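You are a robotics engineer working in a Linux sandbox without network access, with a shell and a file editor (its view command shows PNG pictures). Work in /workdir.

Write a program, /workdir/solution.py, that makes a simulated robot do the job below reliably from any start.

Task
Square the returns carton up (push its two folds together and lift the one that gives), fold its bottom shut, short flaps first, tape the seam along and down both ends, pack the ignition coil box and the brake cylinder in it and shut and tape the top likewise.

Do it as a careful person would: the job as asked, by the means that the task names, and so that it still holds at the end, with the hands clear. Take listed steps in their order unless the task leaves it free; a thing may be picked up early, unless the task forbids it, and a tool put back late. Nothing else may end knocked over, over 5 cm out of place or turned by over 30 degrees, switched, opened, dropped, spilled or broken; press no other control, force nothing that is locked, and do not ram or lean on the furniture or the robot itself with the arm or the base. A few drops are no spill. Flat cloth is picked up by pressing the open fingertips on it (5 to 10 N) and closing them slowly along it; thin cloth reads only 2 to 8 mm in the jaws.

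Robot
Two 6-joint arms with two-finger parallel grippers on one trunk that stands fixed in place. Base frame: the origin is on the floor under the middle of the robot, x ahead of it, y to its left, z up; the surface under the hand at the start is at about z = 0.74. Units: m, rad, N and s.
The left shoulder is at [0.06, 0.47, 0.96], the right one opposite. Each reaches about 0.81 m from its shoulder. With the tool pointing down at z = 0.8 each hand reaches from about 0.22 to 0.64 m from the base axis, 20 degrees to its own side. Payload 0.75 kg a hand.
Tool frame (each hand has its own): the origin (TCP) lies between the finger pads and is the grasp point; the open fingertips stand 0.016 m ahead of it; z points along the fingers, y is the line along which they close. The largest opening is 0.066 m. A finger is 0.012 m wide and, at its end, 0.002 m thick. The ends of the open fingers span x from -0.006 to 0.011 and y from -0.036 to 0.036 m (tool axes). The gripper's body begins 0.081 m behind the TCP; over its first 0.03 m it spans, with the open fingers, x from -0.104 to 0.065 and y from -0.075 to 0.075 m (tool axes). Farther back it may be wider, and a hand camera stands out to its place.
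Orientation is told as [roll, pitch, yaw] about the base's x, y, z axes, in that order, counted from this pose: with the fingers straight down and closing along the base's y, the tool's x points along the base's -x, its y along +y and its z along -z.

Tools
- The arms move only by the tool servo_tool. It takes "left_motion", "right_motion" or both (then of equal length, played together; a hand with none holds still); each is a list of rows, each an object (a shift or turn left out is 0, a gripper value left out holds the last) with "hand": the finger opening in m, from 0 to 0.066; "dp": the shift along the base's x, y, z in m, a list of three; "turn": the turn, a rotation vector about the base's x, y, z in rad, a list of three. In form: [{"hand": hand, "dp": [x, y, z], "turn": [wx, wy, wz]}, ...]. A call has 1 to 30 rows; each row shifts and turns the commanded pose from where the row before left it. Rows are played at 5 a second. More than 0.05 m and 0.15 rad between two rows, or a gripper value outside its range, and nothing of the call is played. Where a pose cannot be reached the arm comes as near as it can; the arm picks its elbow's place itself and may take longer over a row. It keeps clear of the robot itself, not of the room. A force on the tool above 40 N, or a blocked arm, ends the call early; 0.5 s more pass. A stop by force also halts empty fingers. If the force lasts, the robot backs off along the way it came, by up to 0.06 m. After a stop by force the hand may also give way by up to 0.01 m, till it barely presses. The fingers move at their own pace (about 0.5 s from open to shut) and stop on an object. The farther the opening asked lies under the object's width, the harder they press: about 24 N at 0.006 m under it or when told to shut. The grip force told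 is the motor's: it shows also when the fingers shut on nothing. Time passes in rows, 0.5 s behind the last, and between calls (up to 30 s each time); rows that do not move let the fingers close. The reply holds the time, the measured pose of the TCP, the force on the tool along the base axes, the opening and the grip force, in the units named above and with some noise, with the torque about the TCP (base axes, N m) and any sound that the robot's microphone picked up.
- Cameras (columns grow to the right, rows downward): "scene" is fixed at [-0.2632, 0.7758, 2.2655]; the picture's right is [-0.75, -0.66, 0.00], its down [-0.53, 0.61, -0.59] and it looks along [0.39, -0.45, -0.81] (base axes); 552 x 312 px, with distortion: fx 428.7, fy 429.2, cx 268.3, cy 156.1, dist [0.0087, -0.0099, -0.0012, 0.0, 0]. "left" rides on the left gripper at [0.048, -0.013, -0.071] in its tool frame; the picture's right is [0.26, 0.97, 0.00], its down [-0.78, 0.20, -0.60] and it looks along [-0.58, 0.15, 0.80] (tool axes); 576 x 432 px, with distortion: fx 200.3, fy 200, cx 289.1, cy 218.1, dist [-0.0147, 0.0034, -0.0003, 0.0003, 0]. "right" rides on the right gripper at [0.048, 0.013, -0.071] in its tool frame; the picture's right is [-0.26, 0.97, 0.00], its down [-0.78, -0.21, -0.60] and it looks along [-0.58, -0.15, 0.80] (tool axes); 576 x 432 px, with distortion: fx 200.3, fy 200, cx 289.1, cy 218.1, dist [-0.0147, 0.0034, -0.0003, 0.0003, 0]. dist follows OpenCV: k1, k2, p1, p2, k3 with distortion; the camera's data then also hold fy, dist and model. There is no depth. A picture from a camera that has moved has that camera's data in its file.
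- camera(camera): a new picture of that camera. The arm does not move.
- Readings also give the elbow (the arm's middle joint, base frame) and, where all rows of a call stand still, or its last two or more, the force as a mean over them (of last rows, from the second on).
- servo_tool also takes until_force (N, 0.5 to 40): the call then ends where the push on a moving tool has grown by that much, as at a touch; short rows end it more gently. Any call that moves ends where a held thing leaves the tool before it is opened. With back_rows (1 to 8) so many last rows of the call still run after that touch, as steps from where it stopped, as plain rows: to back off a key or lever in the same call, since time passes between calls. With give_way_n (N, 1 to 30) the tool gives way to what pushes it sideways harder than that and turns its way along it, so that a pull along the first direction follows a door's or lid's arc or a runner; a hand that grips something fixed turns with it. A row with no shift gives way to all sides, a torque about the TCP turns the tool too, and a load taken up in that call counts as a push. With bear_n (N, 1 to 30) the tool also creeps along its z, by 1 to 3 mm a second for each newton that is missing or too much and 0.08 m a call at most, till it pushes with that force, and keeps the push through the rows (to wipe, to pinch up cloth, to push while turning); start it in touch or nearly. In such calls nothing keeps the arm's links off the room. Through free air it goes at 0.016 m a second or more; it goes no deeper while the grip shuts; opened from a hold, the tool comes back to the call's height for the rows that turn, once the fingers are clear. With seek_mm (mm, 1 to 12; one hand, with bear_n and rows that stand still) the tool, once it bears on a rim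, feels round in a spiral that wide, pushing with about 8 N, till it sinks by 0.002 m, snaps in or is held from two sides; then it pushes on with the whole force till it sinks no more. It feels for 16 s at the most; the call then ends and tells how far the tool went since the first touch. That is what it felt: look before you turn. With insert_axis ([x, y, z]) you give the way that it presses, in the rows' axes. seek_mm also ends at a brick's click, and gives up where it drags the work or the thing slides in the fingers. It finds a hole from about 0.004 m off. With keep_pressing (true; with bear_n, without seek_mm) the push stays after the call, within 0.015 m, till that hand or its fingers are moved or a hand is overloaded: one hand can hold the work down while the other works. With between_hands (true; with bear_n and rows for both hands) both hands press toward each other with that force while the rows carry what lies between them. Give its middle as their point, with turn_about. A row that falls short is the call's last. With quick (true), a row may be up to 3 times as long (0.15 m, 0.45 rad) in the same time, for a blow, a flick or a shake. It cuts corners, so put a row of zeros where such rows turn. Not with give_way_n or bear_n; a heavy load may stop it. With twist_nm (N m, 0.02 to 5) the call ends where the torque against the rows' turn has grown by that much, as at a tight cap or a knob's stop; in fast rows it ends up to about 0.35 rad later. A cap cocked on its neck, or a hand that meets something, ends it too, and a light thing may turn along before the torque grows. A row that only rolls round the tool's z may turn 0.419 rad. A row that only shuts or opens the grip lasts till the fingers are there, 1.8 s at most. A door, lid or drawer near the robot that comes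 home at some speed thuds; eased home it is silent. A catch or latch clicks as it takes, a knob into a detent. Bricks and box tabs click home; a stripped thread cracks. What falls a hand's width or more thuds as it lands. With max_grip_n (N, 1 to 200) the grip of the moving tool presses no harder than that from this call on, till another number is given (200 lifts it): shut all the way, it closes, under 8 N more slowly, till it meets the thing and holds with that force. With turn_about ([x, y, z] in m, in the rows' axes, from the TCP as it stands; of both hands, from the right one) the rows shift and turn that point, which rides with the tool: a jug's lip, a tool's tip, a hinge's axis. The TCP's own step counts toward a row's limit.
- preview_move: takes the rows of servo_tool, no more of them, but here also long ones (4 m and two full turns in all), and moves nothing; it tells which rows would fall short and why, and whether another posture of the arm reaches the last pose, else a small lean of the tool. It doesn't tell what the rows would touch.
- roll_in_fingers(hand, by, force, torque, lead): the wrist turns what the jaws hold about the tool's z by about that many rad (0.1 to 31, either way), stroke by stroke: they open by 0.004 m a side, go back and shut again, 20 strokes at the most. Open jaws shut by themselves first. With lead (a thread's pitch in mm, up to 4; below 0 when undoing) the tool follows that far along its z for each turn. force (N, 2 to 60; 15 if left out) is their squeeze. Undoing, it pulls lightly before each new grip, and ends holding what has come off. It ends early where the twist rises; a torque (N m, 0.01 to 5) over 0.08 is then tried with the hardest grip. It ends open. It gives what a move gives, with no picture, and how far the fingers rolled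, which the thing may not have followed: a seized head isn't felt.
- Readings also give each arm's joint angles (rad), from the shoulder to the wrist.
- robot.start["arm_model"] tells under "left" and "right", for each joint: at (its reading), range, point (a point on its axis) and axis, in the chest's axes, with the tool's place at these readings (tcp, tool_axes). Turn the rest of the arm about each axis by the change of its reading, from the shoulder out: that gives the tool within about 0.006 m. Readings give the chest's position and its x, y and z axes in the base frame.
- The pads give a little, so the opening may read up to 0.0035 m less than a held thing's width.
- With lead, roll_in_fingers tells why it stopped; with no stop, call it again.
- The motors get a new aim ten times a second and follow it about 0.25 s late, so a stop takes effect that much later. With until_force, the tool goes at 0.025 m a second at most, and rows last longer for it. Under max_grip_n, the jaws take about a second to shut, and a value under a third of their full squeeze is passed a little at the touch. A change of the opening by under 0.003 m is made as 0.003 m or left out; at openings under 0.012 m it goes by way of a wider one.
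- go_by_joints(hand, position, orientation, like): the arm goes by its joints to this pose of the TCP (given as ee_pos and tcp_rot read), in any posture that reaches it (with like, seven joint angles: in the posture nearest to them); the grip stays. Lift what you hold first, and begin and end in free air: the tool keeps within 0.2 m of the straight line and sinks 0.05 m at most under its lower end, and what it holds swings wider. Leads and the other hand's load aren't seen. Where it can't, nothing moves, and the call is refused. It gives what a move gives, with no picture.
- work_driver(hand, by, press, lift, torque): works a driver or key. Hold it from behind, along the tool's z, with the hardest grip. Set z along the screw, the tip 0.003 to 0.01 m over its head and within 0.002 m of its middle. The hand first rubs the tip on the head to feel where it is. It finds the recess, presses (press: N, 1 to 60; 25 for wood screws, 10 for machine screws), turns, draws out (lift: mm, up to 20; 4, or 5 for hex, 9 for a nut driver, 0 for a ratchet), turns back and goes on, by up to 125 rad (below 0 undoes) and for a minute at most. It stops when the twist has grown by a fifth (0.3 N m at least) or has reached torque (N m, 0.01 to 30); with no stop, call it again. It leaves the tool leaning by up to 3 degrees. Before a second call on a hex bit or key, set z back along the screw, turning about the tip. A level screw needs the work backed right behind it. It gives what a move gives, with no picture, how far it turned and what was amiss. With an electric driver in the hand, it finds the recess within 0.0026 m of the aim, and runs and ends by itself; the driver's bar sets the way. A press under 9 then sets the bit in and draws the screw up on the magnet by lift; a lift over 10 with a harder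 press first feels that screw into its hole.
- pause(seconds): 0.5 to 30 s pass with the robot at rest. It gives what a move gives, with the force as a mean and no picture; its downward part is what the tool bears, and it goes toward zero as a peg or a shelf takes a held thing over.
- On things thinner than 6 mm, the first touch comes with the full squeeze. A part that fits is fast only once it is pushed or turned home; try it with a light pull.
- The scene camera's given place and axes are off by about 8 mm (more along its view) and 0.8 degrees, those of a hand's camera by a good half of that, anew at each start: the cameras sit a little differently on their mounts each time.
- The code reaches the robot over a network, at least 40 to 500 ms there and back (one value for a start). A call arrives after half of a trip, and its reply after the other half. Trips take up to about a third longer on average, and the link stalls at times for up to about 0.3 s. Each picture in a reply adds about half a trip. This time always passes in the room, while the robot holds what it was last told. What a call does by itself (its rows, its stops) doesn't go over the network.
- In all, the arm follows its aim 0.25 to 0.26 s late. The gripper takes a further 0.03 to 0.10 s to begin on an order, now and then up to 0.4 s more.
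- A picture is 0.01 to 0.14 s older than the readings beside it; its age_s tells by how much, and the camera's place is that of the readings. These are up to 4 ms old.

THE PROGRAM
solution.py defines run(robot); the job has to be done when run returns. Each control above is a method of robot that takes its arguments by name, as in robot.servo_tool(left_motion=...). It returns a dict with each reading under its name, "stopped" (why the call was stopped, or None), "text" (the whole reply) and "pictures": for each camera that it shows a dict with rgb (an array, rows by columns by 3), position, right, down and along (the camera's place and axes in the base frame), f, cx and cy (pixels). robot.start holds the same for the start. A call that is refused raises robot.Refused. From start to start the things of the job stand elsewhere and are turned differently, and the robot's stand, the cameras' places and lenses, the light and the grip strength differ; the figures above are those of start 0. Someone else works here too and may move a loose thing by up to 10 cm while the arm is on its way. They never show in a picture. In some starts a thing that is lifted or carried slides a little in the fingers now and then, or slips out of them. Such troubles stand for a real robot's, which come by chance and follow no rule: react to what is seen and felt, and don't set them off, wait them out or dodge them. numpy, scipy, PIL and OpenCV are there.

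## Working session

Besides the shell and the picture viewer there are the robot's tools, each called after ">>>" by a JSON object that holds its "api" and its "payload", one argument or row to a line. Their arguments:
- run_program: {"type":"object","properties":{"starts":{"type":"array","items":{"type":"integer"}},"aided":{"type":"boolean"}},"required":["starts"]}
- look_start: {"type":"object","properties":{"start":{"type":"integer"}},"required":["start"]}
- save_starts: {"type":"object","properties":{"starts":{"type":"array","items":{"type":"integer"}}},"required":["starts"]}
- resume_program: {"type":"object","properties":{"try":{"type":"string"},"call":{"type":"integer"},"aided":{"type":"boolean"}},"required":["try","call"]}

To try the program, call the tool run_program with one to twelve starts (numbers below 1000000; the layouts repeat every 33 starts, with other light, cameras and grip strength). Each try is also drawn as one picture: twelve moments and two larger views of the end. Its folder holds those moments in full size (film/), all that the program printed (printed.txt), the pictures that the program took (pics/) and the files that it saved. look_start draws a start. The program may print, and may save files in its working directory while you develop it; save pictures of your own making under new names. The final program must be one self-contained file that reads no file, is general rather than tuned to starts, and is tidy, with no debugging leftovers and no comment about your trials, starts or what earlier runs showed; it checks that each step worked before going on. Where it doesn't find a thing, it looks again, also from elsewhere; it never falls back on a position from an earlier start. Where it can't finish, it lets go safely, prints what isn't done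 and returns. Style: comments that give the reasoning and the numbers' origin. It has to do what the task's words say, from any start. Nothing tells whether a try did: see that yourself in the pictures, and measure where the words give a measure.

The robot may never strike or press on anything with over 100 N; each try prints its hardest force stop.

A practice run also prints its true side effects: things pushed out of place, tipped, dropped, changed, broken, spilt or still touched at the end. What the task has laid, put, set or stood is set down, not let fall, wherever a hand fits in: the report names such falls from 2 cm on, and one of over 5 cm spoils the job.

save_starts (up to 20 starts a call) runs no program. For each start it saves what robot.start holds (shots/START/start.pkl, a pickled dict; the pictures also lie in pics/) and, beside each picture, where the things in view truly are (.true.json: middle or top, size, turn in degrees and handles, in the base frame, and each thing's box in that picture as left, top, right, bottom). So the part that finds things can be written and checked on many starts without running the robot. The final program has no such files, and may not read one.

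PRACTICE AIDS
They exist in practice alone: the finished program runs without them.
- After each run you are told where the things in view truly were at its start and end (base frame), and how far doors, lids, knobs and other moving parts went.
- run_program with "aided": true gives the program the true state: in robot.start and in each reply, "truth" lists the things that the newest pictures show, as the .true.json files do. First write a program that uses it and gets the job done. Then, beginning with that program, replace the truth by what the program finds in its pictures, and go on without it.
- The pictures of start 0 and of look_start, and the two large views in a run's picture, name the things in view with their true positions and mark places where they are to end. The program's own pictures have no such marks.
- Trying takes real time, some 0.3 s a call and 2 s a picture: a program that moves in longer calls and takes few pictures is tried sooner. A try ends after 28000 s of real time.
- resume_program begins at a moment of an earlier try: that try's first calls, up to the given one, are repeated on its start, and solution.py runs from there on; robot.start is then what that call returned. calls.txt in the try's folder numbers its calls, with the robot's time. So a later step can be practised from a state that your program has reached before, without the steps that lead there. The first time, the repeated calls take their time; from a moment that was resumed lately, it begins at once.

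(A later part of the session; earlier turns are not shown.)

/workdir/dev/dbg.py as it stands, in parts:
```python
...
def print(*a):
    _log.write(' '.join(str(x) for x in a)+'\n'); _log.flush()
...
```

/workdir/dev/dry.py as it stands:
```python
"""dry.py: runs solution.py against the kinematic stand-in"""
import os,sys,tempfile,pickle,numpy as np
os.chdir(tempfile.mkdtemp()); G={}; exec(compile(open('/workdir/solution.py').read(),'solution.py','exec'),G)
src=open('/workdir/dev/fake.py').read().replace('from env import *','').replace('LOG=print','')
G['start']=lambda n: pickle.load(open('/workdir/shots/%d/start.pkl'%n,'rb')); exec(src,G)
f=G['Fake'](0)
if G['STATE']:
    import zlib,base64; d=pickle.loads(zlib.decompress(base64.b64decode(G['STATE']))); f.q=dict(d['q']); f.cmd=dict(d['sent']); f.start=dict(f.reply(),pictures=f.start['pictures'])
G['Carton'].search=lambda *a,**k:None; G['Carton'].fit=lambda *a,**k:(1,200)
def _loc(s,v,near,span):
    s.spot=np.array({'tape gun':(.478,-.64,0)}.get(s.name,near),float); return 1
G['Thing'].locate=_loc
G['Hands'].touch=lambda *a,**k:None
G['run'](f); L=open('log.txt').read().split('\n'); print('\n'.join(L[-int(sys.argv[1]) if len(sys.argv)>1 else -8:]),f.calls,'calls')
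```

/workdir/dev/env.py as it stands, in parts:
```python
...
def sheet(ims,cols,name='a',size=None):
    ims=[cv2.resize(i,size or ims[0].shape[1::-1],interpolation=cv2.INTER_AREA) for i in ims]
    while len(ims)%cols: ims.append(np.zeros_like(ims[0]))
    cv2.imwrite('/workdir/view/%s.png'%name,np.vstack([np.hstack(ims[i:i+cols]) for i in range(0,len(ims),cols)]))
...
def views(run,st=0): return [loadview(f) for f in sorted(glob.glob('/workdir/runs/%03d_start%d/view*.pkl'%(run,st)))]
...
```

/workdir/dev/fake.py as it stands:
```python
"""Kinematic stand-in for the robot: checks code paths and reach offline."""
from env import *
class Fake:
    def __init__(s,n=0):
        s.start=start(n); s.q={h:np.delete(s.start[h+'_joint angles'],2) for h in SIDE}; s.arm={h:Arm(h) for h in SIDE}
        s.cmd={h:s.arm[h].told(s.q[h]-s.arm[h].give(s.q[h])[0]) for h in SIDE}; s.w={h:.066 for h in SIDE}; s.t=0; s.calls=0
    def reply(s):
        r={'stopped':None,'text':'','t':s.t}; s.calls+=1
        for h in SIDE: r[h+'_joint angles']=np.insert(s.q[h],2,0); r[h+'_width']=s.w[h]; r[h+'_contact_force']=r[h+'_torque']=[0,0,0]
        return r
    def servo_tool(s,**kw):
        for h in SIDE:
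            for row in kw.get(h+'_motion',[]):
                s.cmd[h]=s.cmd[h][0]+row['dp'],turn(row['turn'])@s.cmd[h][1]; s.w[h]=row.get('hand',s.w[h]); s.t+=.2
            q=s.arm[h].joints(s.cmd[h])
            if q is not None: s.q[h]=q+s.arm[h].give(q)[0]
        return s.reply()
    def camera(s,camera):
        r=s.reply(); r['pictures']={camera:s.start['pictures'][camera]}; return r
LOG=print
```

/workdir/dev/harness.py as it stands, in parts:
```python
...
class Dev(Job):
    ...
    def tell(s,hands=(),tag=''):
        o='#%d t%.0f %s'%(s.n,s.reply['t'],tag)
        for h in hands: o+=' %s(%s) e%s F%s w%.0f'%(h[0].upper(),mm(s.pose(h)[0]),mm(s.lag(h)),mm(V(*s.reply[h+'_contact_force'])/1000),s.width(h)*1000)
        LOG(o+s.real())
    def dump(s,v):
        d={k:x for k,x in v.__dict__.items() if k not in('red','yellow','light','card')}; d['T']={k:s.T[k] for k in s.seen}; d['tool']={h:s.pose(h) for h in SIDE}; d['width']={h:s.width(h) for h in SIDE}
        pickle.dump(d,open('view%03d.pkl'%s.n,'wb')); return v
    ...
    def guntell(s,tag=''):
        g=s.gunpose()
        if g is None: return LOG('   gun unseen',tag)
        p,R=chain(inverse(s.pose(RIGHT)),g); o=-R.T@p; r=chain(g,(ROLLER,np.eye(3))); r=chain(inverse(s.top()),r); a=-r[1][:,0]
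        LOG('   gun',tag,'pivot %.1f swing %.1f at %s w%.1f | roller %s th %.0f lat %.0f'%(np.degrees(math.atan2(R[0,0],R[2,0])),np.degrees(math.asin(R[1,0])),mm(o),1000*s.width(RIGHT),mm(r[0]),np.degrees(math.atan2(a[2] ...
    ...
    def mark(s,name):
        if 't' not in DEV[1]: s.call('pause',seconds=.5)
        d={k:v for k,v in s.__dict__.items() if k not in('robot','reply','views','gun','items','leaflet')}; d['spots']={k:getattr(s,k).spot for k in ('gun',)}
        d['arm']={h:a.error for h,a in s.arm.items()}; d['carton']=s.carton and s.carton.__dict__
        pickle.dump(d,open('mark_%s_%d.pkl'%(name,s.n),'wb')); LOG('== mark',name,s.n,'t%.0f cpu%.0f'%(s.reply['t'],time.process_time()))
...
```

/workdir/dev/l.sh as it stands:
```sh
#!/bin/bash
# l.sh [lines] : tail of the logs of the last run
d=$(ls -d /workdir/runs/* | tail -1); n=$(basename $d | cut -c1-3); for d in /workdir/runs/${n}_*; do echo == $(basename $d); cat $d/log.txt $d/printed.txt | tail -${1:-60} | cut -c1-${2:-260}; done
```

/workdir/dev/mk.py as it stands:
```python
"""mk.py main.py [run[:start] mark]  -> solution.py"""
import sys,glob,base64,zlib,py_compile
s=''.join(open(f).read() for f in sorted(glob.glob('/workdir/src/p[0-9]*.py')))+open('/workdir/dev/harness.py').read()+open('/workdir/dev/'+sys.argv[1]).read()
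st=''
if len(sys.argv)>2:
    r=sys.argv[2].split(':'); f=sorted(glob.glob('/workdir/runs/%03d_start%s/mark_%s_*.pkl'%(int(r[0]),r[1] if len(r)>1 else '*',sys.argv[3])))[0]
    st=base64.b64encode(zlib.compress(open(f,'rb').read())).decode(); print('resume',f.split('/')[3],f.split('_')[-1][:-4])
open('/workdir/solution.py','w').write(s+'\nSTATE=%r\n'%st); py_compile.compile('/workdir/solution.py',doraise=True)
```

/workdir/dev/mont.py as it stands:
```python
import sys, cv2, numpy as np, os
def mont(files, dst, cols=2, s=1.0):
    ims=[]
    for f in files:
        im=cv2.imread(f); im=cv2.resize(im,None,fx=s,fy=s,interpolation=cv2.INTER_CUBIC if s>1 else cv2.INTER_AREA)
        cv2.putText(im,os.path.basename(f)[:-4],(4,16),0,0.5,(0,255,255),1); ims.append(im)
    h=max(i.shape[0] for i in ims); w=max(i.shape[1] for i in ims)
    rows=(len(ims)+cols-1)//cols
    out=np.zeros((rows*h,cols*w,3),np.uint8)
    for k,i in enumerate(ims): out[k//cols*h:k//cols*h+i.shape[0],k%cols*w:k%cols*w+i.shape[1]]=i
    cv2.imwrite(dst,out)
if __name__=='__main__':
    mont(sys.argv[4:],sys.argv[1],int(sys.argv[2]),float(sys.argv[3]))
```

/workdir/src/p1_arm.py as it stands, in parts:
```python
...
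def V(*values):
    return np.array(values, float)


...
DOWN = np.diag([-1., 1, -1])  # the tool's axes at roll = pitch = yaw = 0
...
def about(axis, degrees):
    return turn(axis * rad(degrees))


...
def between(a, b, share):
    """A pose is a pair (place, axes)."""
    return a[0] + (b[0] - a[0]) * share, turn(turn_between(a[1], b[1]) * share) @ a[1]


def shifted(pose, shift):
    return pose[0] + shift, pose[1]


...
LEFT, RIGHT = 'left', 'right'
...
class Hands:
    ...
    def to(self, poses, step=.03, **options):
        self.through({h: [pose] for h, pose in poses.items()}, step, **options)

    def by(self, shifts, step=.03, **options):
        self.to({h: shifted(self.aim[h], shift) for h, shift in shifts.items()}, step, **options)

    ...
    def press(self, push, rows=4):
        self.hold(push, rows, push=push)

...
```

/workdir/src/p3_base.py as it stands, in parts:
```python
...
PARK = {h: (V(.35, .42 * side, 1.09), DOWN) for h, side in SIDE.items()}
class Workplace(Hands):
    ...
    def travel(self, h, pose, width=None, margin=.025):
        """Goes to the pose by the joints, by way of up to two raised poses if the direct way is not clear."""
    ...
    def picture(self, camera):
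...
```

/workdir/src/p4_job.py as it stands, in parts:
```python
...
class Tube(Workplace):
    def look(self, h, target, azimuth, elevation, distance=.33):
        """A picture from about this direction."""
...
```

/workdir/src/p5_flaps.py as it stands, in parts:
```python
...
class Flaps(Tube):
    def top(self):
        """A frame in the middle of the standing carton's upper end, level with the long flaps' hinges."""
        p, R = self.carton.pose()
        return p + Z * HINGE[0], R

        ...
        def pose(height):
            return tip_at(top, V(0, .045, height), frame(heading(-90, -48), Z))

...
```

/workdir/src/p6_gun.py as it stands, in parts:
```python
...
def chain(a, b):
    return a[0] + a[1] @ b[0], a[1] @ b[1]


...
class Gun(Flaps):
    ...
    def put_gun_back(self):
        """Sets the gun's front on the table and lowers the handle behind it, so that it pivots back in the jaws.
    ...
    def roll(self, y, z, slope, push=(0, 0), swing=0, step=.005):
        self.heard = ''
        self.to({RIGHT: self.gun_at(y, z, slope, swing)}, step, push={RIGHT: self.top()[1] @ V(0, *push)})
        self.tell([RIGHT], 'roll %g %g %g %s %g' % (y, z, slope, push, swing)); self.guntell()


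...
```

```bash
cd /workdir/dev; ./l.sh 70 170
```

```text
== 082_start0
#260 t516 roll 0.138 -0.04 95 (-3, 0) 2 R(286,15,1112) e0,1,-5 F3,20,1 w22 l(305,-53,876) W90 b:l94,f90,b90 t:l0,r0,f0
   gun  pivot 42.7 swing 0.5 at 2,1,-11 w21.8 | roller 4,136,-43 th 95 lat -0
  NOTE #261 ['heard: rip']
#261 t518 roll 0.136 -0.04 95 (-6, 0) 8 R(284,12,1113) e-2,-1,-4 F-2,-11,-11 w23 l(305,-53,876) W90 b:l94,f90,b90 t:l0,r0,f0
   gun  pivot 42.9 swing 5.8 at 1,1,-12 w23.1 | roller 1,135,-43 th 95 lat 0
  NOTE #262 ['heard: rip']
#262 t519 roll 0.136 -0.022 94 (-6, 2) 8 R(283,8,1133) e-4,0,-3 F0,6,-3 w23 l(305,-53,876) W90 b:l94,f90,b90 t:l0,r0,f0
   gun  pivot 43.4 swing 6.1 at 1,2,-12 w23.1 | roller -2,136,-24 th 94 lat 0
  NOTE #263 ['heard: rip']
#263 t521 roll 0.136 -0.005 92 (-6, 2) 8 R(284,0,1152) e-5,0,-3 F-1,5,-10 w23 l(305,-53,876) W90 b:l94,f90,b90 t:l0,r0,f0
   gun  pivot 43.3 swing 6.6 at 1,2,-12 w23.1 | roller -1,138,-7 th 91 lat -0
#264 t522 roll 0.136 -0.002 88 (-3, 2) 2 R(294,-19,1158) e2,-3,-2 F2,16,2 w22 l(305,-53,876) W89.9 b:l94,f90,b90 t:l0,r0,f0
   gun  pivot 43.5 swing 3.7 at 0,2,-11 w22.1 | roller 4,138,-5 th 86 lat 0
#265 t524 roll 0.133 0.01 85 (-3, 0) 2 R(295,-33,1170) e0,-2,-3 F2,15,3 w22 l(305,-53,876) W89.9 b:l94,f90,b90 t:l0,r0,f0
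   gun  pivot 43.7 swing 2.7 at 0,2,-12 w22.1 | roller 3,132,7 th 84 lat 0
#266 t526 roll 0.122 0.017 80 (-3, -2) 2 R(299,-64,1177) e-1,-2,-3 F3,11,4 w22 l(305,-53,876) W89.9 b:l94,f90,b90 t:l0,r0,f0
   gun  pivot 43.5 swing 1.8 at 0,1,-11 w22.1 | roller 1,121,14 th 80 lat 0
  NOTE #267 ['heard: rip']
#267 t528 roll 0.1 0.014 76 (-3, -9) 4 R(307,-103,1178) e0,-3,2 F2,7,11 w22 l(305,-53,876) W89.9 b:l94,f90,b90 t:l0,r0,f0
   gun  pivot 43.0 swing 1.0 at -1,1,-12 w21.8 | roller 6,88,14 th 78 lat -1
  NOTE #268 ['heard: rip, rip']
#268 t532 roll 0.03 0.014 70 (-3, -9) 5 R(322,-196,1173) e0,-3,1 F1,5,12 w22 l(305,-53,876) W89.9 b:l94,f90,b90 t:l0,r0,f0
   gun  pivot 43.2 swing 2.1 at 0,1,-10 w21.8 | roller 5,23,14 th 71 lat -1
  NOTE #269 ['heard: rip, rip, rip']
#269 t537 roll -0.04 0.014 62 (-3, -9) 6 R(340,-295,1160) e-1,-2,-3 F2,4,9 w23 l(305,-53,876) W89.9 b:l94,f90,b90 t:l0,r0,f0
   gun  pivot 42.6 swing 6.3 at 1,2,-9 w23.1 | roller 5,-34,15 th 59 lat -1
  NOTE #270 ['heard: rip, rip, rip']
#270 t542 roll -0.09 0.014 48 (-3, -8) 6 R(359,-396,1134) e1,-3,-3 F1,2,7 w23 l(305,-53,876) W89.9 b:l94,f90,b90 t:l0,r0,f0
   gun  pivot 42.4 swing 6.2 at 0,2,-8 w23.1 | roller 7,-88,15 th 46 lat -2
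  NOTE #271 ['heard: rip']
#271 t545 roll -0.114 0.014 38 (-3, -6) 7 R(368,-449,1109) e0,-1,-2 F1,2,6 w23 l(305,-53,876) W89.9 b:l94,f90,b90 t:l0,r0,f0
   gun  pivot 42.5 swing 6.1 at 0,3,-8 w23.1 | roller 7,-114,14 th 37 lat -2
== mark edge 271 t545 cpu1
#272 t546 roll -0.116 0.014 37 (-2, -2) 2 R(369,-456,1105) e0,-3,-3 F1,1,0 w22 l(304,-53,876) W89.9 b:l94,f90,b90 t:l0,r0,f0
   gun  pivot 42.1 swing 3.1 at -1,2,-7 w22.4 | roller 6,-115,14 th 35 lat -2
#273 t548 roll -0.118 0.014 36 (-2, -2) -4 R(369,-462,1099) e0,-4,-6 F2,1,-1 w22 l(304,-53,876) W89.9 b:l94,f90,b90 t:l0,r0,f0
   gun  pivot 40.9 swing -0.2 at -1,2,-7 w21.8 | roller 9,-115,14 th 33 lat -3
#274 t549 roll -0.128 0.013 35 (-1, -3) -5 R(370,-473,1093) e-1,-2,-8 F-3,4,-6 w22 l(304,-53,876) W89.9 b:l94,f90,b90 t:l0,r0,f0
   gun  pivot 41.8 swing -0.3 at -1,1,-8 w21.8 | roller 4,-120,14 th 31 lat -1
#275 t550 roll -0.136 0.006 35 (2, -3) -5 R(372,-479,1088) e-2,0,-6 F-3,3,-4 w22 l(304,-53,876) W89.9 b:l94,f90,b90 t:l0,r0,f0
   gun  pivot 41.5 swing -0.3 at -1,1,-7 w21.8 | roller 3,-122,14 th 30 lat -1
#276 t551 roll -0.137 -0.004 35 (5, -2) -5 R(372,-478,1082) e-2,2,-3 F1,-1,3 w22 l(304,-53,876) W89.9 b:l94,f90,b90 t:l0,r0,f0
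   gun  pivot 41.7 swing -0.5 at -1,1,-7 w21.8 | roller 4,-117,13 th 28 lat -1
#277 t552 roll -0.137 -0.008 35 (10, -2) -6 R(370,-473,1077) e-4,6,-3 F1,-1,2 w22 l(304,-53,876) W89.9 b:l94,f90,b90 t:l0,r0,f0
   gun  pivot 41.3 swing -0.5 at -2,1,-7 w21.8 | roller 0,-108,13 th 27 lat -1
  NOTE #278 ['heard: rip']
#278 t554 roll -0.137 -0.025 35 (10, -3) -6 R(370,-472,1061) e-4,7,-2 F0,-3,6 w22 l(304,-53,876) W89.9 b:l94,f90,b90 t:l0,r0,f0
   gun  pivot 41.3 swing 2.5 at -1,2,-7 w22.1 | roller 0,-97,14 th 22 lat -1
#279 t555 roll -0.137 -0.05 35 (10, -3) -6 R(372,-469,1040) e-2,10,1 F0,-3,8 w23 l(304,-53,876) W89.9 b:l94,f90,b90 t:l0,r0,f0
   gun  pivot 40.3 swing 6.5 at 1,3,-6 w23.1 | roller 8,-85,15 th 16 lat -3
#280 t556 roll -0.14 -0.05 35 (0, 0) -6 R(375,-482,1041) e1,1,3 F-4,4,3 w24 l(304,-53,876) W89.9 b:l94,f90,b90 t:l0,r0,f0
   gun  pivot 41.6 swing 7.6 at -1,3,-7 w23.8 | roller 10,-97,16 th 16 lat -3
  NOTE #281 ['heard: rip']
#281 t558 roll -0.19 -0.04 40 (0, 0) -5 R(379,-517,1057) e-1,0,-6 F-3,4,-7 w24 l(304,-53,876) W89.9 b:l94,f90,b90 t:l0,r0,f0
   gun  pivot 41.8 swing -6.7 at -3,1,-6 w23.5 | roller 2,-195,-54 th 42 lat -1
#282 t564 roll -0.21 0.04 55 (0, 0) -5 R(374,-488,1171) e-1,-1,-7 F2,-1,-8 w24 l(304,-53,876) W89.9 b:l94,f90,b90 t:l0,r0,f0
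   gun  pivot 42.2 swing -6.7 at -4,0,-6 w23.5 | roller 2,-216,27 th 57 lat -1
  NOTE #283 ['heard: snap']
#283 t567 roll -0.21 0.08 65 (0, 0) -3 R(368,-451,1228) e0,-2,-5 F1,0,-7 w23 l(304,-53,876) W89.9 b:l94,f90,b90 t:l0,r0,f0
   gun  pivot 42.1 swing -6.2 at -3,1,-6 w23.1 | roller 3,-223,69 th 68 lat -1
== mark taped 283 t567 cpu1
== mark back 294 t600 cpu1
```

```bash
cd /workdir/dev; python3 - <<'EOF'
from env import *
vs=views(82)+views(79)[:3]
sheet([v.rgb[:,:,::-1] for v in vs],3)
for v in vs[:2]: print(v.T.get('left wall',{}).get('centre'),v.T.get('right wall',{}).get('centre'))
EOF
```

```text
[0.36, 0.0, 0.876] [0.36, -0.243, 0.876]
[0.36, 0.0, 0.876] [0.36, -0.243, 0.876]
```

View /workdir/view/a.png

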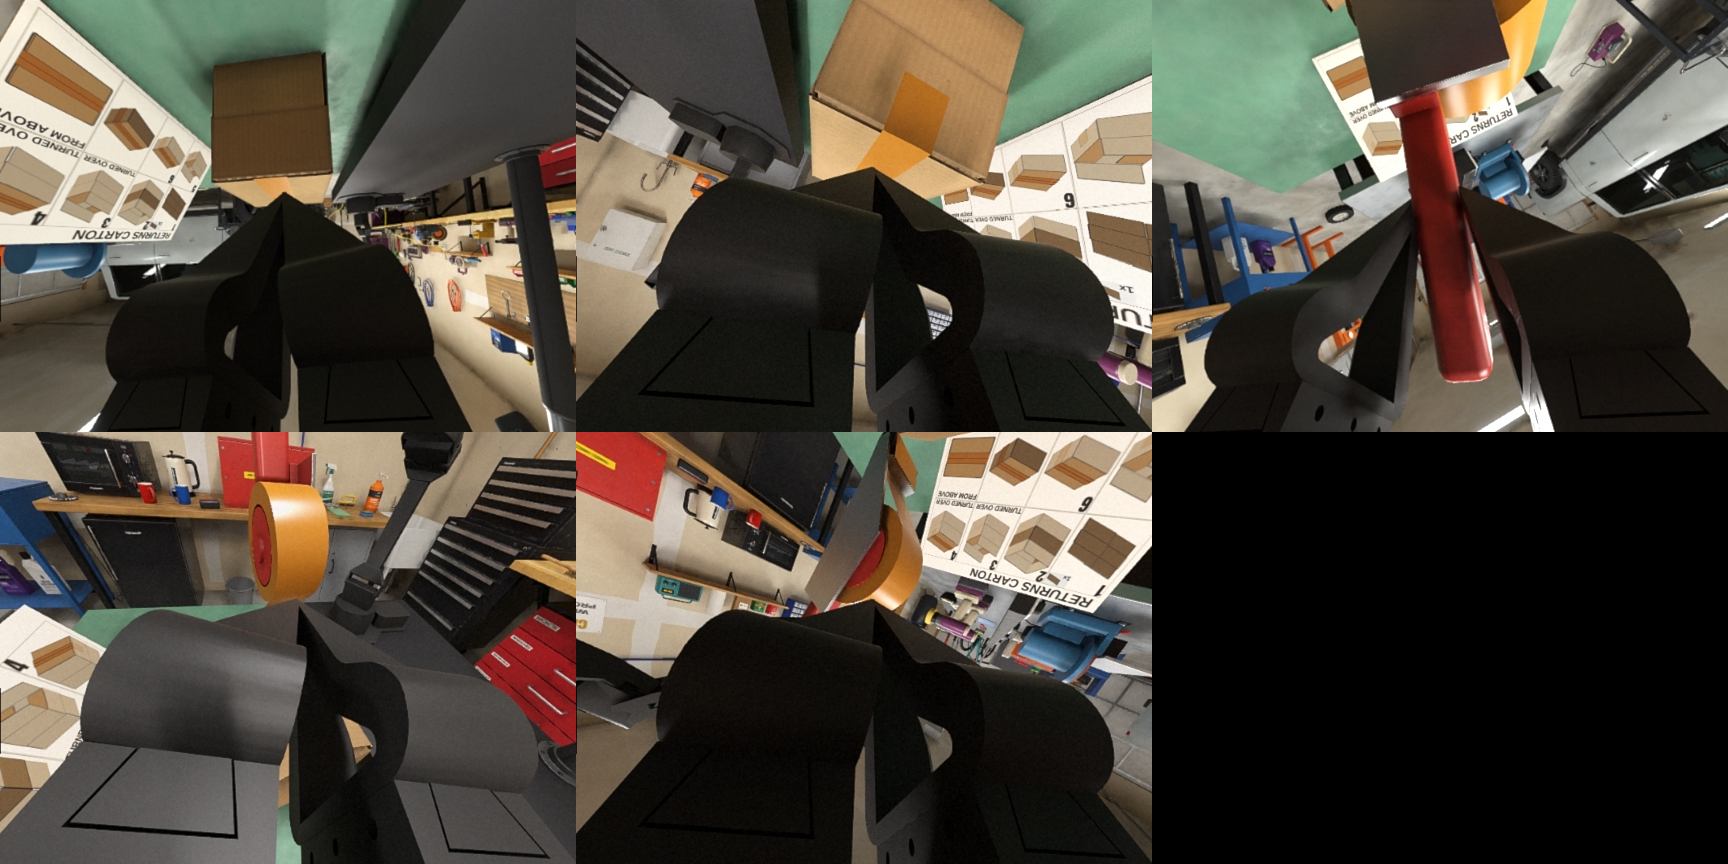

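```bash
cd /workdir; tail -16 runs/082_start0/calls.txt | cut -c1-200; ls runs/082_start0/film; cd dev; python3 mont.py ../view/a.png 3 1.0 $(ls ../runs/082_start0/film/*.png | tail -6)
```

```text
279 555.0 s servo_tool
280 555.8 s servo_tool
281 558.2 s servo_tool
282 563.6 s servo_tool
283 567.0 s servo_tool
284 573.0 s servo_tool
285 578.0 s servo_tool
286 584.6 s servo_tool
287 587.3 s servo_tool
288 588.7 s servo_tool
289 590.5 s servo_tool
290 594.4 s servo_tool
291 594.5 s camera
292 598.9 s servo_tool
293 599.0 s camera
294 600.1 s pause
00_514s.png
01_514s.png
02_542s.png
03_542s.png
04_542s.png
05_542s.png
06_573s.png
07_573s.png
08_573s.png
09_573s.png
10_600s.png
11_600s.png
```

View /workdir/view/a.png

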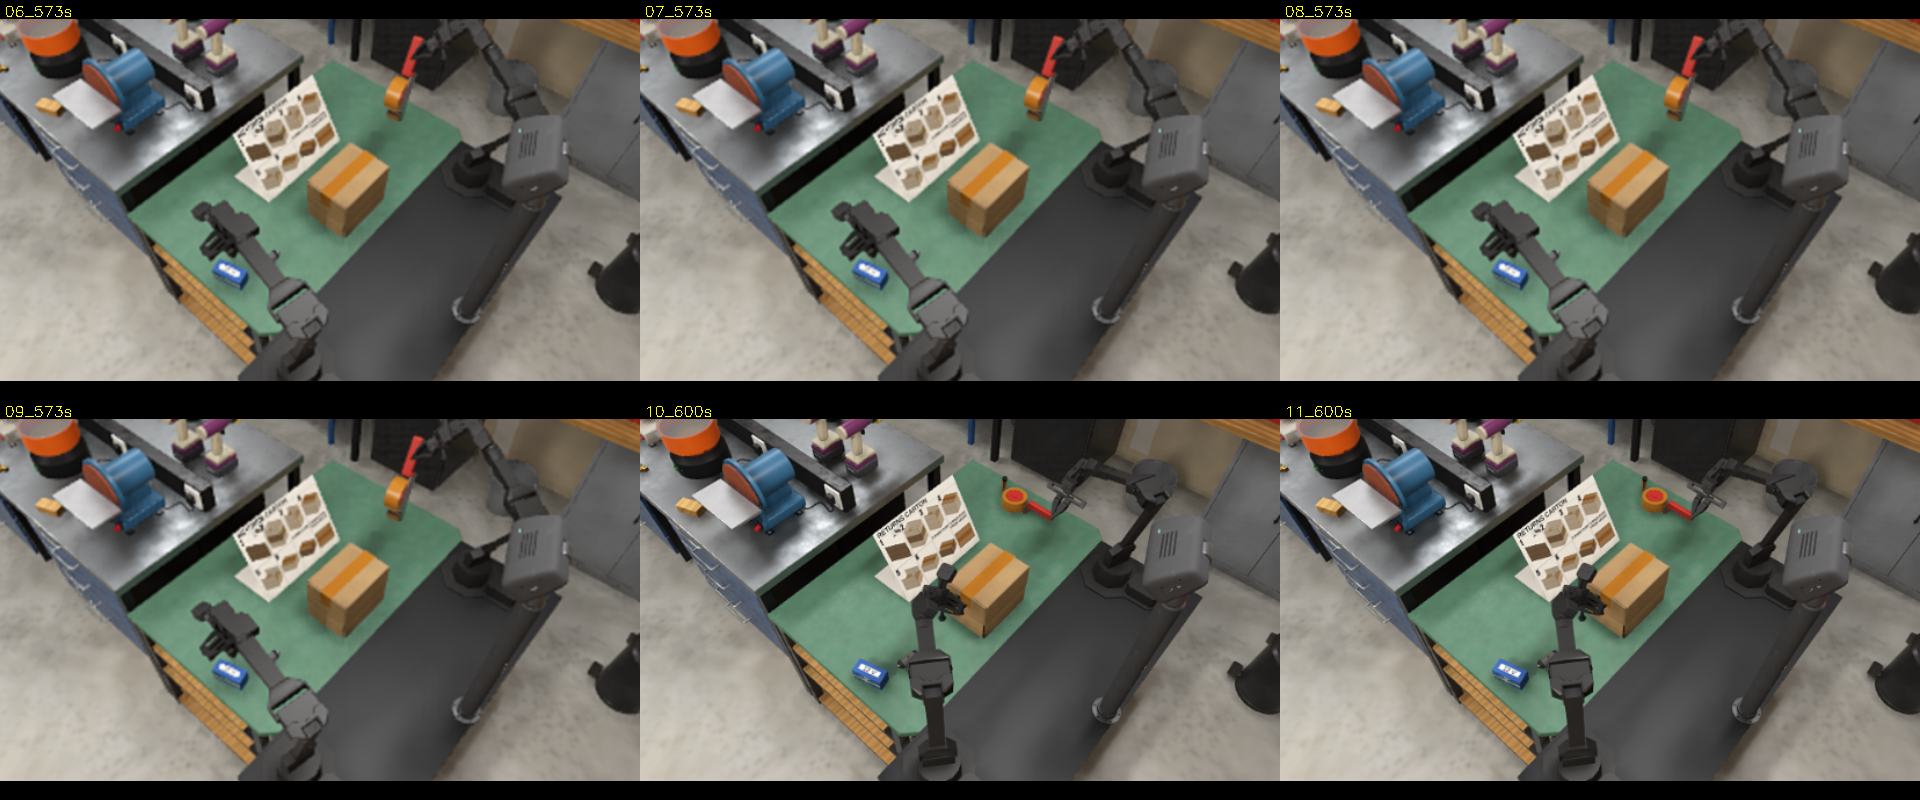

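```bash
cd /workdir/dev; cat > m4.py <<'EOF'
def main(s):
    for a in [(-.119,.014,38,(-3,-6),7),(-.12,.015,37,(-2,-1),1),(-.136,.018,36,(-1,0),0),(-.146,.006,35,(0,0),0),(-.143,-.011,35,(0,0),0),(-.137,-.011,35,(5,0),0),(-.137,-.011,35,(8,0),-3),(-.137,-.011,35,(10,0),-6),(-.137,-.03,35,(10,-3),-6),(-.137,-.05,35,(10,-3),-6),(-.137,-.05,48,(9,0),-6),(-.137,-.05,58,(8,0),-6),(-.139,-.058,62,(6,0),-6),(-.15,-.05,60,(0,0),-5),(-.19,-.02,60,(0,0),-5),(-.21,.08,65,(0,0),-3)]:
        s.roll(*a)
    s.press({LEFT:-2*Z}); s.by({LEFT:.05*Z},.01,free=True)
    s.mark('taped')
    s.travel(LEFT,PARK[LEFT],0)
    s.put_gun_back()
    s.dump(s.look(RIGHT,s.top()[0]-Y*.12-Z*.03,-90,40,.22)); s.dump(s.look(LEFT,s.top()[0]+Y*.12-Z*.03,90,40,.22)); s.mark('back')
EOF
python3 mk.py m4.py 82:0 edge; python3 dry.py 3
```

```text
resume 082_start0 271
== mark taped 289 t20 cpu1
== mark back 299 t47 cpu1
 29 calls
```

>>> {"api": "resume_program", "payload": {
  "try": "082_start0",
  "call": 271,
  "aided": true
}}

```text
start 0: the program ran to its end; ended at 586 s after 20 calls; force stops 0; side effects: none; picture: runs/083_start0/film.png
truly, at the start (base frame, m): returns carton middle [0.352, -0.065, 0.742], turned -90.0 degrees; ignition coil box middle [0.461, 0.373, 0.767], turned -166.0 degrees; returns carton inside top [0.307, -0.065, 0.828], turned -90.0 degrees; brake cylinder middle [0.409, 0.245, 0.763], turned 80.0 degrees; returns carton left wall middle [0.352, -0.03, 0.749], turned to 2.0 degrees (shut 90.0, open 0.0); returns carton left bottom flap middle [0.262, -0.03, 0.749], turned to 0.0 degrees (shut 90.0, open 0.0); returns carton front bottom flap middle [0.258, -0.065, 0.742], turned to 0.0 degrees (shut 90.0, open 0.0); returns carton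 left top flap middle [0.442, -0.03, 0.749], turned to 0.0 degrees (shut 90.0, open 0.0); returns carton front top flap middle [0.446, -0.065, 0.742], turned to 0.0 degrees (shut 90.0, open 0.0); returns carton back wall middle [0.352, -0.235, 0.752], turned to 178.0 degrees (shut 90.0, open 0.0); returns carton back bottom flap middle [0.258, -0.235, 0.752], turned to 0.0 degrees (shut 90.0, open 0.0); returns carton back top flap middle [0.446, -0.235, 0.752], turned to 0.0 degrees (shut 90.0, open 0.0); carton leaflet middle [0.682, -0.15, 0.873], turned -90.0 degrees
truly, at the end (base frame, m): returns carton middle [0.24, -0.189, 0.876], turned -80.0 degrees; ignition coil box middle [0.461, 0.373, 0.767], turned -166.0 degrees; returns carton inside top [0.325, -0.173, 0.921], turned -80.0 degrees; brake cylinder middle [0.409, 0.245, 0.763], turned 80.0 degrees; red tape gun middle [0.6, -0.339, 0.767], turned -44.0 degrees
truly, parts that move: returns carton left wall turns from 90 (shut) to 0 (open) degrees: 2 at the start, 2 to 90 on the way, 90 at the end; returns carton left bottom flap turns from 90 (shut) to 0 (open) degrees: 0 at the start, 0 to 93.7 on the way, 93.7 at the end; returns carton front bottom flap turns from 90 (shut) to 0 (open) degrees: 0 at the start, 0 to 90.5 on the way, 90.5 at the end; returns carton left top flap turns from 90 (shut) to 0 (open) degrees: 0 at the start, 0 to 0 on the way, 0 at the end; returns carton front top flap turns from 90 (shut) to 0 (open) degrees: 0 at the start, 0 to 1.1 on the way, 0.6 at the end; returns carton back wall turns from 90 (shut) to 0 (open) degrees: 178 at the start, 90 to 178 on the way, 90 at the end; returns carton back bottom flap turns from 90 (shut) to 0 (open) degrees: 0 at the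 start, 0 to 90.4 on the way, 90.4 at the end; returns carton back top flap turns from 90 (shut) to 0 (open) degrees: 0 at the start, 0 to 0 on the way, 0 at the end
```

```bash
cd /workdir/dev; ./l.sh 70 130 | sed 's/ W89.*//'; python3 - <<'EOF'
from env import *
vs=views(83)
sheet([v.rgb[:,:,::-1] for v in vs],2)
EOF
```

```text
== 083_start0
#272 t546 roll -0.119 0.014 38 (-3, -6) 7 R(369,-455,1108) e0,-2,-3 F-4,4,0 w23 l(304,-53,876)
   gun  pivot 42.1 swing 6.6 at 0,3,-7 w23.1 | roller 6,-116,15 th 36 lat -2
#273 t548 roll -0.12 0.015 37 (-2, -1) 1 R(370,-461,1105) e0,-4,-4 F1,0,1 w22 l(304,-53,876)
   gun  pivot 42.0 swing 2.5 at 0,3,-7 w22.1 | roller 6,-120,14 th 35 lat -2
#274 t549 roll -0.136 0.018 36 (-1, 0) 0 R(371,-477,1102) e-1,-2,-7 F-4,5,-6 w22 l(304,-53,876)
   gun  pivot 41.5 swing -0.7 at -1,1,-7 w21.8 | roller 5,-141,6 th 37 lat -2
#275 t550 roll -0.146 0.006 35 (0, 0) 0 R(374,-489,1088) e-1,-1,-6 F0,1,-1 w22 l(304,-53,876)
   gun  pivot 41.7 swing -0.4 at -1,2,-7 w21.8 | roller 3,-149,-5 th 36 lat -1
#276 t552 roll -0.143 -0.011 35 (0, 0) 0 R(372,-486,1072) e-2,-1,-5 F0,-2,0 w22 l(304,-53,876)
   gun  pivot 41.7 swing -0.7 at -2,2,-7 w21.8 | roller 2,-146,-21 th 36 lat -1
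#277 t553 roll -0.137 -0.011 35 (5, 0) 0 R(371,-477,1071) e-3,2,-6 F6,-5,-2 w22 l(304,-53,876)
   gun  pivot 41.8 swing -1.2 at -1,1,-7 w21.8 | roller 1,-137,-22 th 36 lat -1
#278 t554 roll -0.137 -0.011 35 (8, 0) -3 R(370,-476,1072) e-3,3,-5 F1,-2,0 w23 l(304,-53,876)
   gun  pivot 41.3 swing -5.4 at -3,1,-7 w22.8 | roller 3,-138,-25 th 37 lat -1
  NOTE #279 ['heard: rip']
#279 t555 roll -0.137 -0.011 35 (10, 0) -6 R(371,-477,1071) e-3,3,-6 F2,-2,-2 w24 l(303,-53,876)
   gun  pivot 42.3 swing -6.7 at -2,1,-8 w23.5 | roller -1,-137,-24 th 37 lat -0
  NOTE #280 ['heard: rip']
#280 t556 roll -0.137 -0.03 35 (10, -3) -6 R(370,-478,1051) e-4,2,-7 F1,-6,0 w24 l(303,-53,876)
   gun  pivot 42.5 swing -7.3 at -2,0,-8 w23.5 | roller -3,-138,-43 th 37 lat 0
#281 t558 roll -0.137 -0.05 35 (10, -3) -6 R(370,-478,1032) e-4,2,-6 F2,-6,1 w24 l(303,-53,876)
   gun  pivot 42.1 swing -7.2 at -3,0,-7 w23.5 | roller -1,-137,-63 th 37 lat -1
  NOTE #282 ['heard: snap']
#282 t560 roll -0.137 -0.05 48 (9, 0) -6 R(364,-438,1066) e-3,1,-7 F2,-4,-9 w24 l(304,-53,876)
   gun  pivot 42.7 swing -7.4 at -3,0,-8 w23.5 | roller 0,-139,-63 th 50 lat -0
#283 t563 roll -0.137 -0.05 58 (8, 0) -6 R(360,-407,1091) e0,-3,-2 F0,-8,-3 w24 l(304,-53,876)
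   gun  pivot 43.7 swing -7.5 at -3,-1,-8 w23.5 | roller 3,-147,-57 th 60 lat -1
#284 t564 roll -0.139 -0.058 62 (6, 0) -6 R(359,-399,1091) e1,-8,0 F2,-9,1 w24 l(304,-53,876) W90 b:l94,f90,b90 t:l0,r0,f0
   gun  pivot 44.6 swing -7.5 at -2,-1,-8 w23.5 | roller 3,-156,-63 th 64 lat -0
#285 t565 roll -0.15 -0.05 60 (0, 0) -5 R(359,-412,1089) e-2,-3,-7 F-5,2,-8 w24 l(304,-53,876) W90 b:l94,f90,b90 t:l0,r0,f1
   gun  pivot 43.5 swing -7.1 at -3,-1,-8 w23.5 | roller -3,-159,-62 th 62 lat 1
#286 t568 roll -0.19 -0.02 60 (0, 0) -5 R(367,-450,1118) e-1,-2,-8 F-4,3,-8 w24 l(304,-53,876) W90 b:l94,f90,b90 t:l0,r0,f1
   gun  pivot 43.5 swing -6.5 at -3,0,-8 w23.5 | roller -3,-198,-34 th 62 lat 1
#287 t573 roll -0.21 0.08 65 (0, 0) -3 R(368,-450,1228) e0,-1,-5 F-3,2,-11 w24 l(304,-53,876) W90 b:l94,f90,b90 t:l0,r0,f1
   gun  pivot 43.4 swing -7.2 at -3,0,-7 w23.5 | roller -2,-227,67 th 69 lat 0
== mark taped 289 t576 cpu1
  NOTE #291 ['heard: thud', 'stopped in row 16 (right hand): the held thing left the tool; the commanded pose is now the measured 
ems()}, **options)
  File "solution.py", line 1157, in play
    super().play(paths,*a,**k)
  File "solution.py", line 272, in play
    self.send({h: [entry[0] for entry in plan] for h, plan in plans.items()}, grip or {}, options)
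  File "solution.py", line 261, in send
    raise Trouble(f"a move was cut short ({reply['stopped'] or 'out of reach'})")
<run_path>.Trouble: a move was cut short (stopped in row 16 (right hand): the held thing left the tool; the commanded pose is now 

#291 t586  L(346,419,1091) e0,0,0 F3,-1,2 w0 R(555,-611,1087) e0,0,0 F1,0,-1 w0 b: t:Traceback (most recent call last):
  File "<stdin>", line 3, in <module>
  File "/workdir/dev/env.py", line 18, in sheet
    cv2.imwrite('/workdir/view/%s.png'%name,np.vstack([np.hstack(ims[i:i+cols]) for i in range(0,len(ims),cols)]))
                                            ~~~~~~~~~^^^^^^^^^^^^^^^^^^^^^^^^^^^^^^^^^^^^^^^^^^^^^^^^^^^^^^^^^^^^
    return _nx.concatenate(arrs, 0, dtype=dtype, casting=casting)
           ~~~~~~~~~~~~~~~^^^^^^^^^^^^^^^^^^^^^^^^^^^^^^^^^^^^^^^
ValueError: need at least one array to concatenate
```

View /workdir/view/a.png

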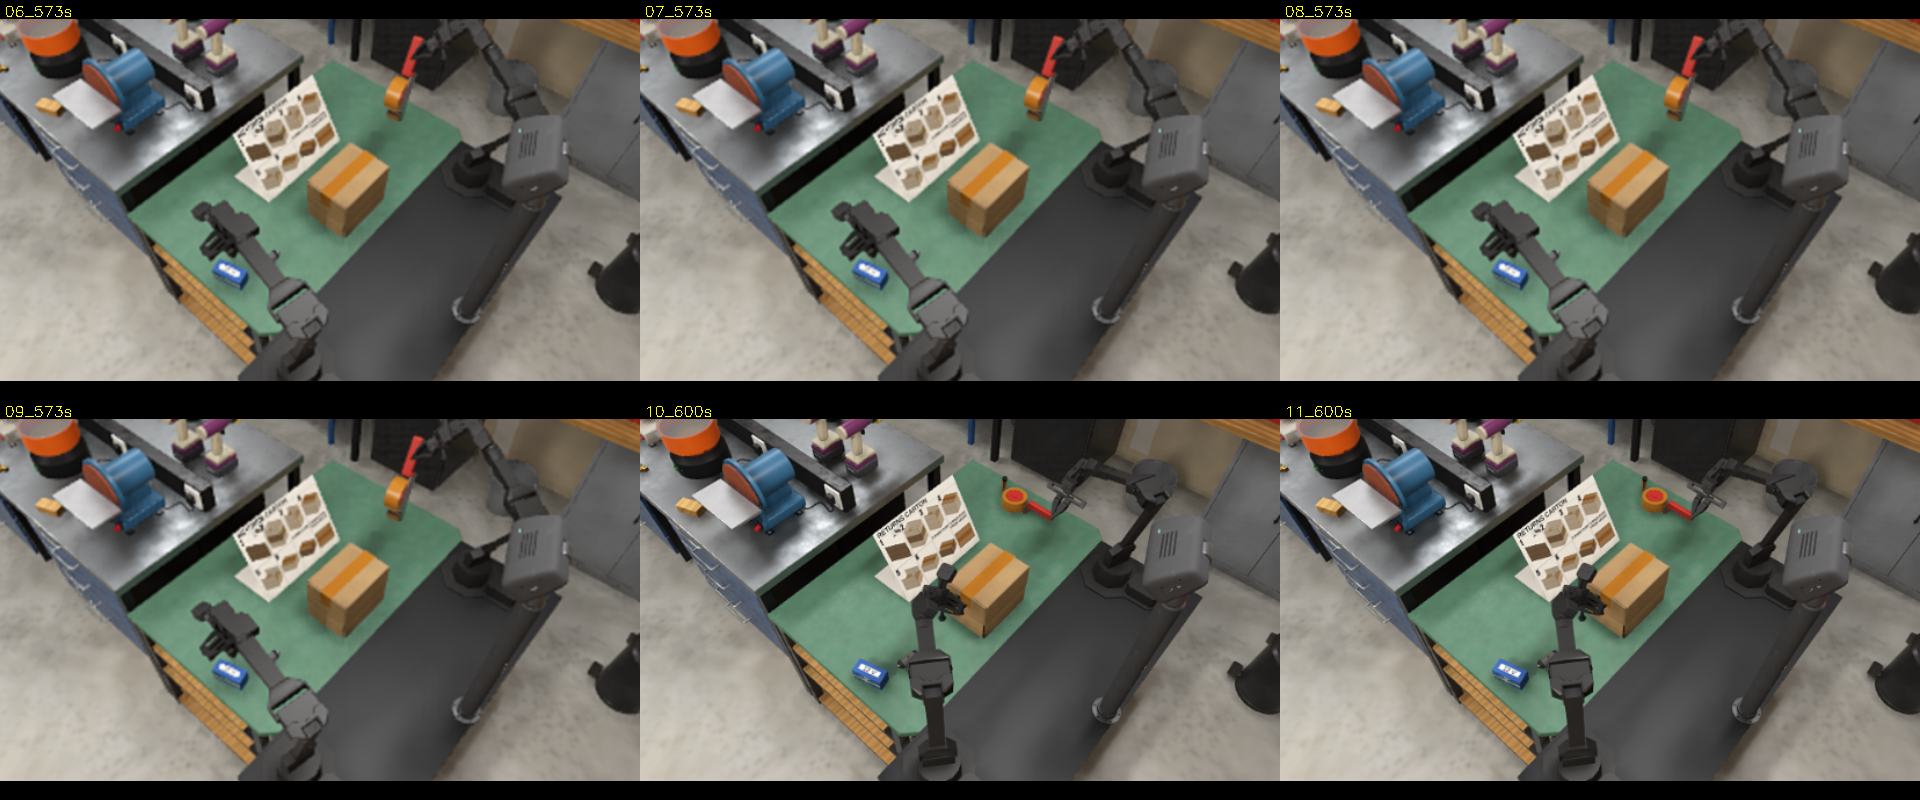

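```bash
cd /workdir; cat runs/083_start0/printed.txt | tail; tail -4 runs/083_start0/calls.txt; grep NOTE runs/083_start0/log.txt | tail -1 | cut -c1-600
```

```text
288 574.4 s servo_tool
289 576.2 s servo_tool
290 582.0 s servo_tool
291 586.2 s servo_tool
  NOTE #291 ['heard: thud', 'stopped in row 16 (right hand): the held thing left the tool; the commanded pose is now the measured one']
```

View /workdir/runs/083_start0/film.png

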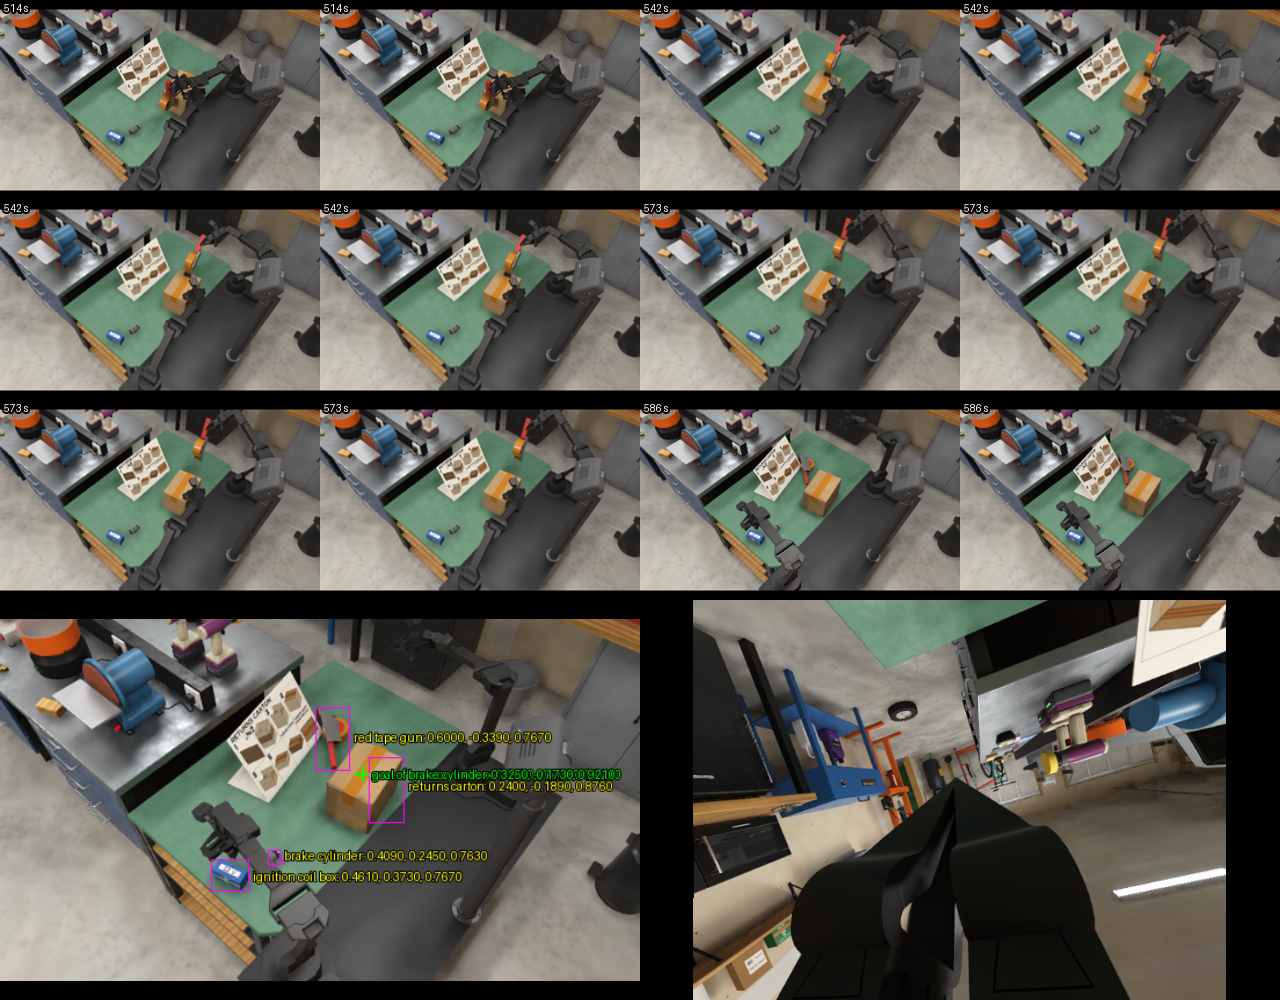

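```bash
cd /workdir/dev; cat > m4.py <<'EOF'
def main(s):
    s.dump(s.look(LEFT,s.top()[0]-Y*.0,150,50,.25))
    s.travel(LEFT,PARK[LEFT],0); s.guntell()
    front=V(.246,0,-.028); R=about(Y,70)
    goal=shifted(chain(s.gun.pose(),(front-.08*X+R@(.006*X-front),about(Y,-s.grasp[0]-20)@DOWN)),Z*.08); a=s.aim[RIGHT]
    for k in np.linspace(0,1,8)[1:]:
        s.to({RIGHT:between(a,goal,k)},.02); s.tell([RIGHT]); s.guntell(); s.dump(s.picture(RIGHT))
    s.put_gun_back()
    s.dump(s.look(RIGHT,s.top()[0]-Y*.12-Z*.03,-90,40,.22)); s.dump(s.look(LEFT,s.top()[0]+Y*.12-Z*.03,90,40,.22)); s.mark('back')
EOF
python3 mk.py m4.py 83:0 taped; python3 dry.py 3
```

```text
resume 083_start0 289
   gun unseen 
== mark back 315 t27 cpu1
 27 calls
```

>>> {"api": "resume_program", "payload": {
  "try": "083_start0",
  "call": 289,
  "aided": true
}}

```text
start 0: the program ran to its end; ended at 615 s after 27 calls; force stops 0; side effects: none; picture: runs/084_start0/film.png
truly, at the start (base frame, m): returns carton middle [0.352, -0.065, 0.742], turned -90.0 degrees; ignition coil box middle [0.461, 0.373, 0.767], turned -166.0 degrees; returns carton inside top [0.307, -0.065, 0.828], turned -90.0 degrees; brake cylinder middle [0.409, 0.245, 0.763], turned 80.0 degrees; returns carton left wall middle [0.352, -0.03, 0.749], turned to 2.0 degrees (shut 90.0, open 0.0); returns carton left bottom flap middle [0.262, -0.03, 0.749], turned to 0.0 degrees (shut 90.0, open 0.0); returns carton front bottom flap middle [0.258, -0.065, 0.742], turned to 0.0 degrees (shut 90.0, open 0.0); returns carton left top flap middle [0.442, -0.03, 0.749], turned to 0.0 degrees (shut 90.0, open 0.0); returns carton front top flap middle [0.446, -0.065, 0.742], turned to 0.0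 degrees (shut 90.0, open 0.0); returns carton back wall middle [0.352, -0.235, 0.752], turned to 178.0 degrees (shut 90.0, open 0.0); returns carton back bottom flap middle [0.258, -0.235, 0.752], turned to 0.0 degrees (shut 90.0, open 0.0); returns carton back top flap middle [0.446, -0.235, 0.752], turned to 0.0 degrees (shut 90.0, open 0.0); carton leaflet middle [0.682, -0.15, 0.873], turned -90.0 degrees
truly, at the end (base frame, m): returns carton middle [0.24, -0.189, 0.876], turned -80.0 degrees; ignition coil box middle [0.461, 0.373, 0.767], turned -166.0 degrees; returns carton inside top [0.325, -0.173, 0.921], turned -80.0 degrees; brake cylinder middle [0.409, 0.245, 0.763], turned 80.0 degrees; returns carton left bottom flap middle [0.311, -0.096, 0.92], turned to 93.7 degrees (shut 90.0, open 0.0); returns carton left wall middle [0.304, -0.053, 0.876], turned to 90.0 degrees (shut 90.0, open 0.0); returns carton right bottom flap middle [0.339, -0.251, 0.921], turned to 93.6 degrees (shut 90.0, open 0.0); returns carton right wall middle [0.347, -0.293, 0.876], turned to 90.0 degrees (shut 90.0, open 0.0); returns carton back bottom flap middle [0.368, -0.165, 0.927], turned to 90.4 degrees (shut 90.0, open 0.0); returns carton front bottom flap middle [0.282, -0.181, 0.927], turned to 90.5 degrees (shut 90.0, open 0.0); returns carton left top flap middle [0.304, -0.053, 0.787], turned to 0.0 degrees (shut 90.0, open 0.0); returns carton right top flap middle [0.347, -0.293, 0.787], turned to -0.0 degrees (shut 90.0, open 0.0); returns carton back wall middle [0.411, -0.158, 0.876], turned to 90.0 degrees (shut 90.0, open 0.0); returns carton back top flap middle [0.41, -0.158, 0.783], turned to 0.4 degrees (shut 90.0, open 0.0); returns carton front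 top flap middle [0.24, -0.188, 0.783], turned to 0.6 degrees (shut 90.0, open 0.0); carton leaflet middle [0.682, -0.15, 0.873], turned -90.0 degrees
truly, parts that move: returns carton left wall turns from 90 (shut) to 0 (open) degrees: 2 at the start, 2 to 90 on the way, 90 at the end; returns carton left bottom flap turns from 90 (shut) to 0 (open) degrees: 0 at the start, 0 to 93.7 on the way, 93.7 at the end; returns carton front bottom flap turns from 90 (shut) to 0 (open) degrees: 0 at the start, 0 to 90.5 on the way, 90.5 at the end; returns carton left top flap turns from 90 (shut) to 0 (open) degrees: 0 at the start, 0 to 0 on the way, 0 at the end; returns carton front top flap turns from 90 (shut) to 0 (open) degrees: 0 at the start, 0 to 1.1 on the way, 0.6 at the end; returns carton back wall turns from 90 (shut) to 0 (open) degrees: 178 at the start, 90 to 178 on the way, 90 at the end; returns carton back bottom flap turns from 90 (shut) to 0 (open) degrees: 0 at the start, 0 to 90.4 on the way, 90.4 at the end; returns carton back top flap turns from 90 (shut) to 0 (open) degrees: 0 at the start, 0 to 0.4 on the way, 0.4 at the end
```

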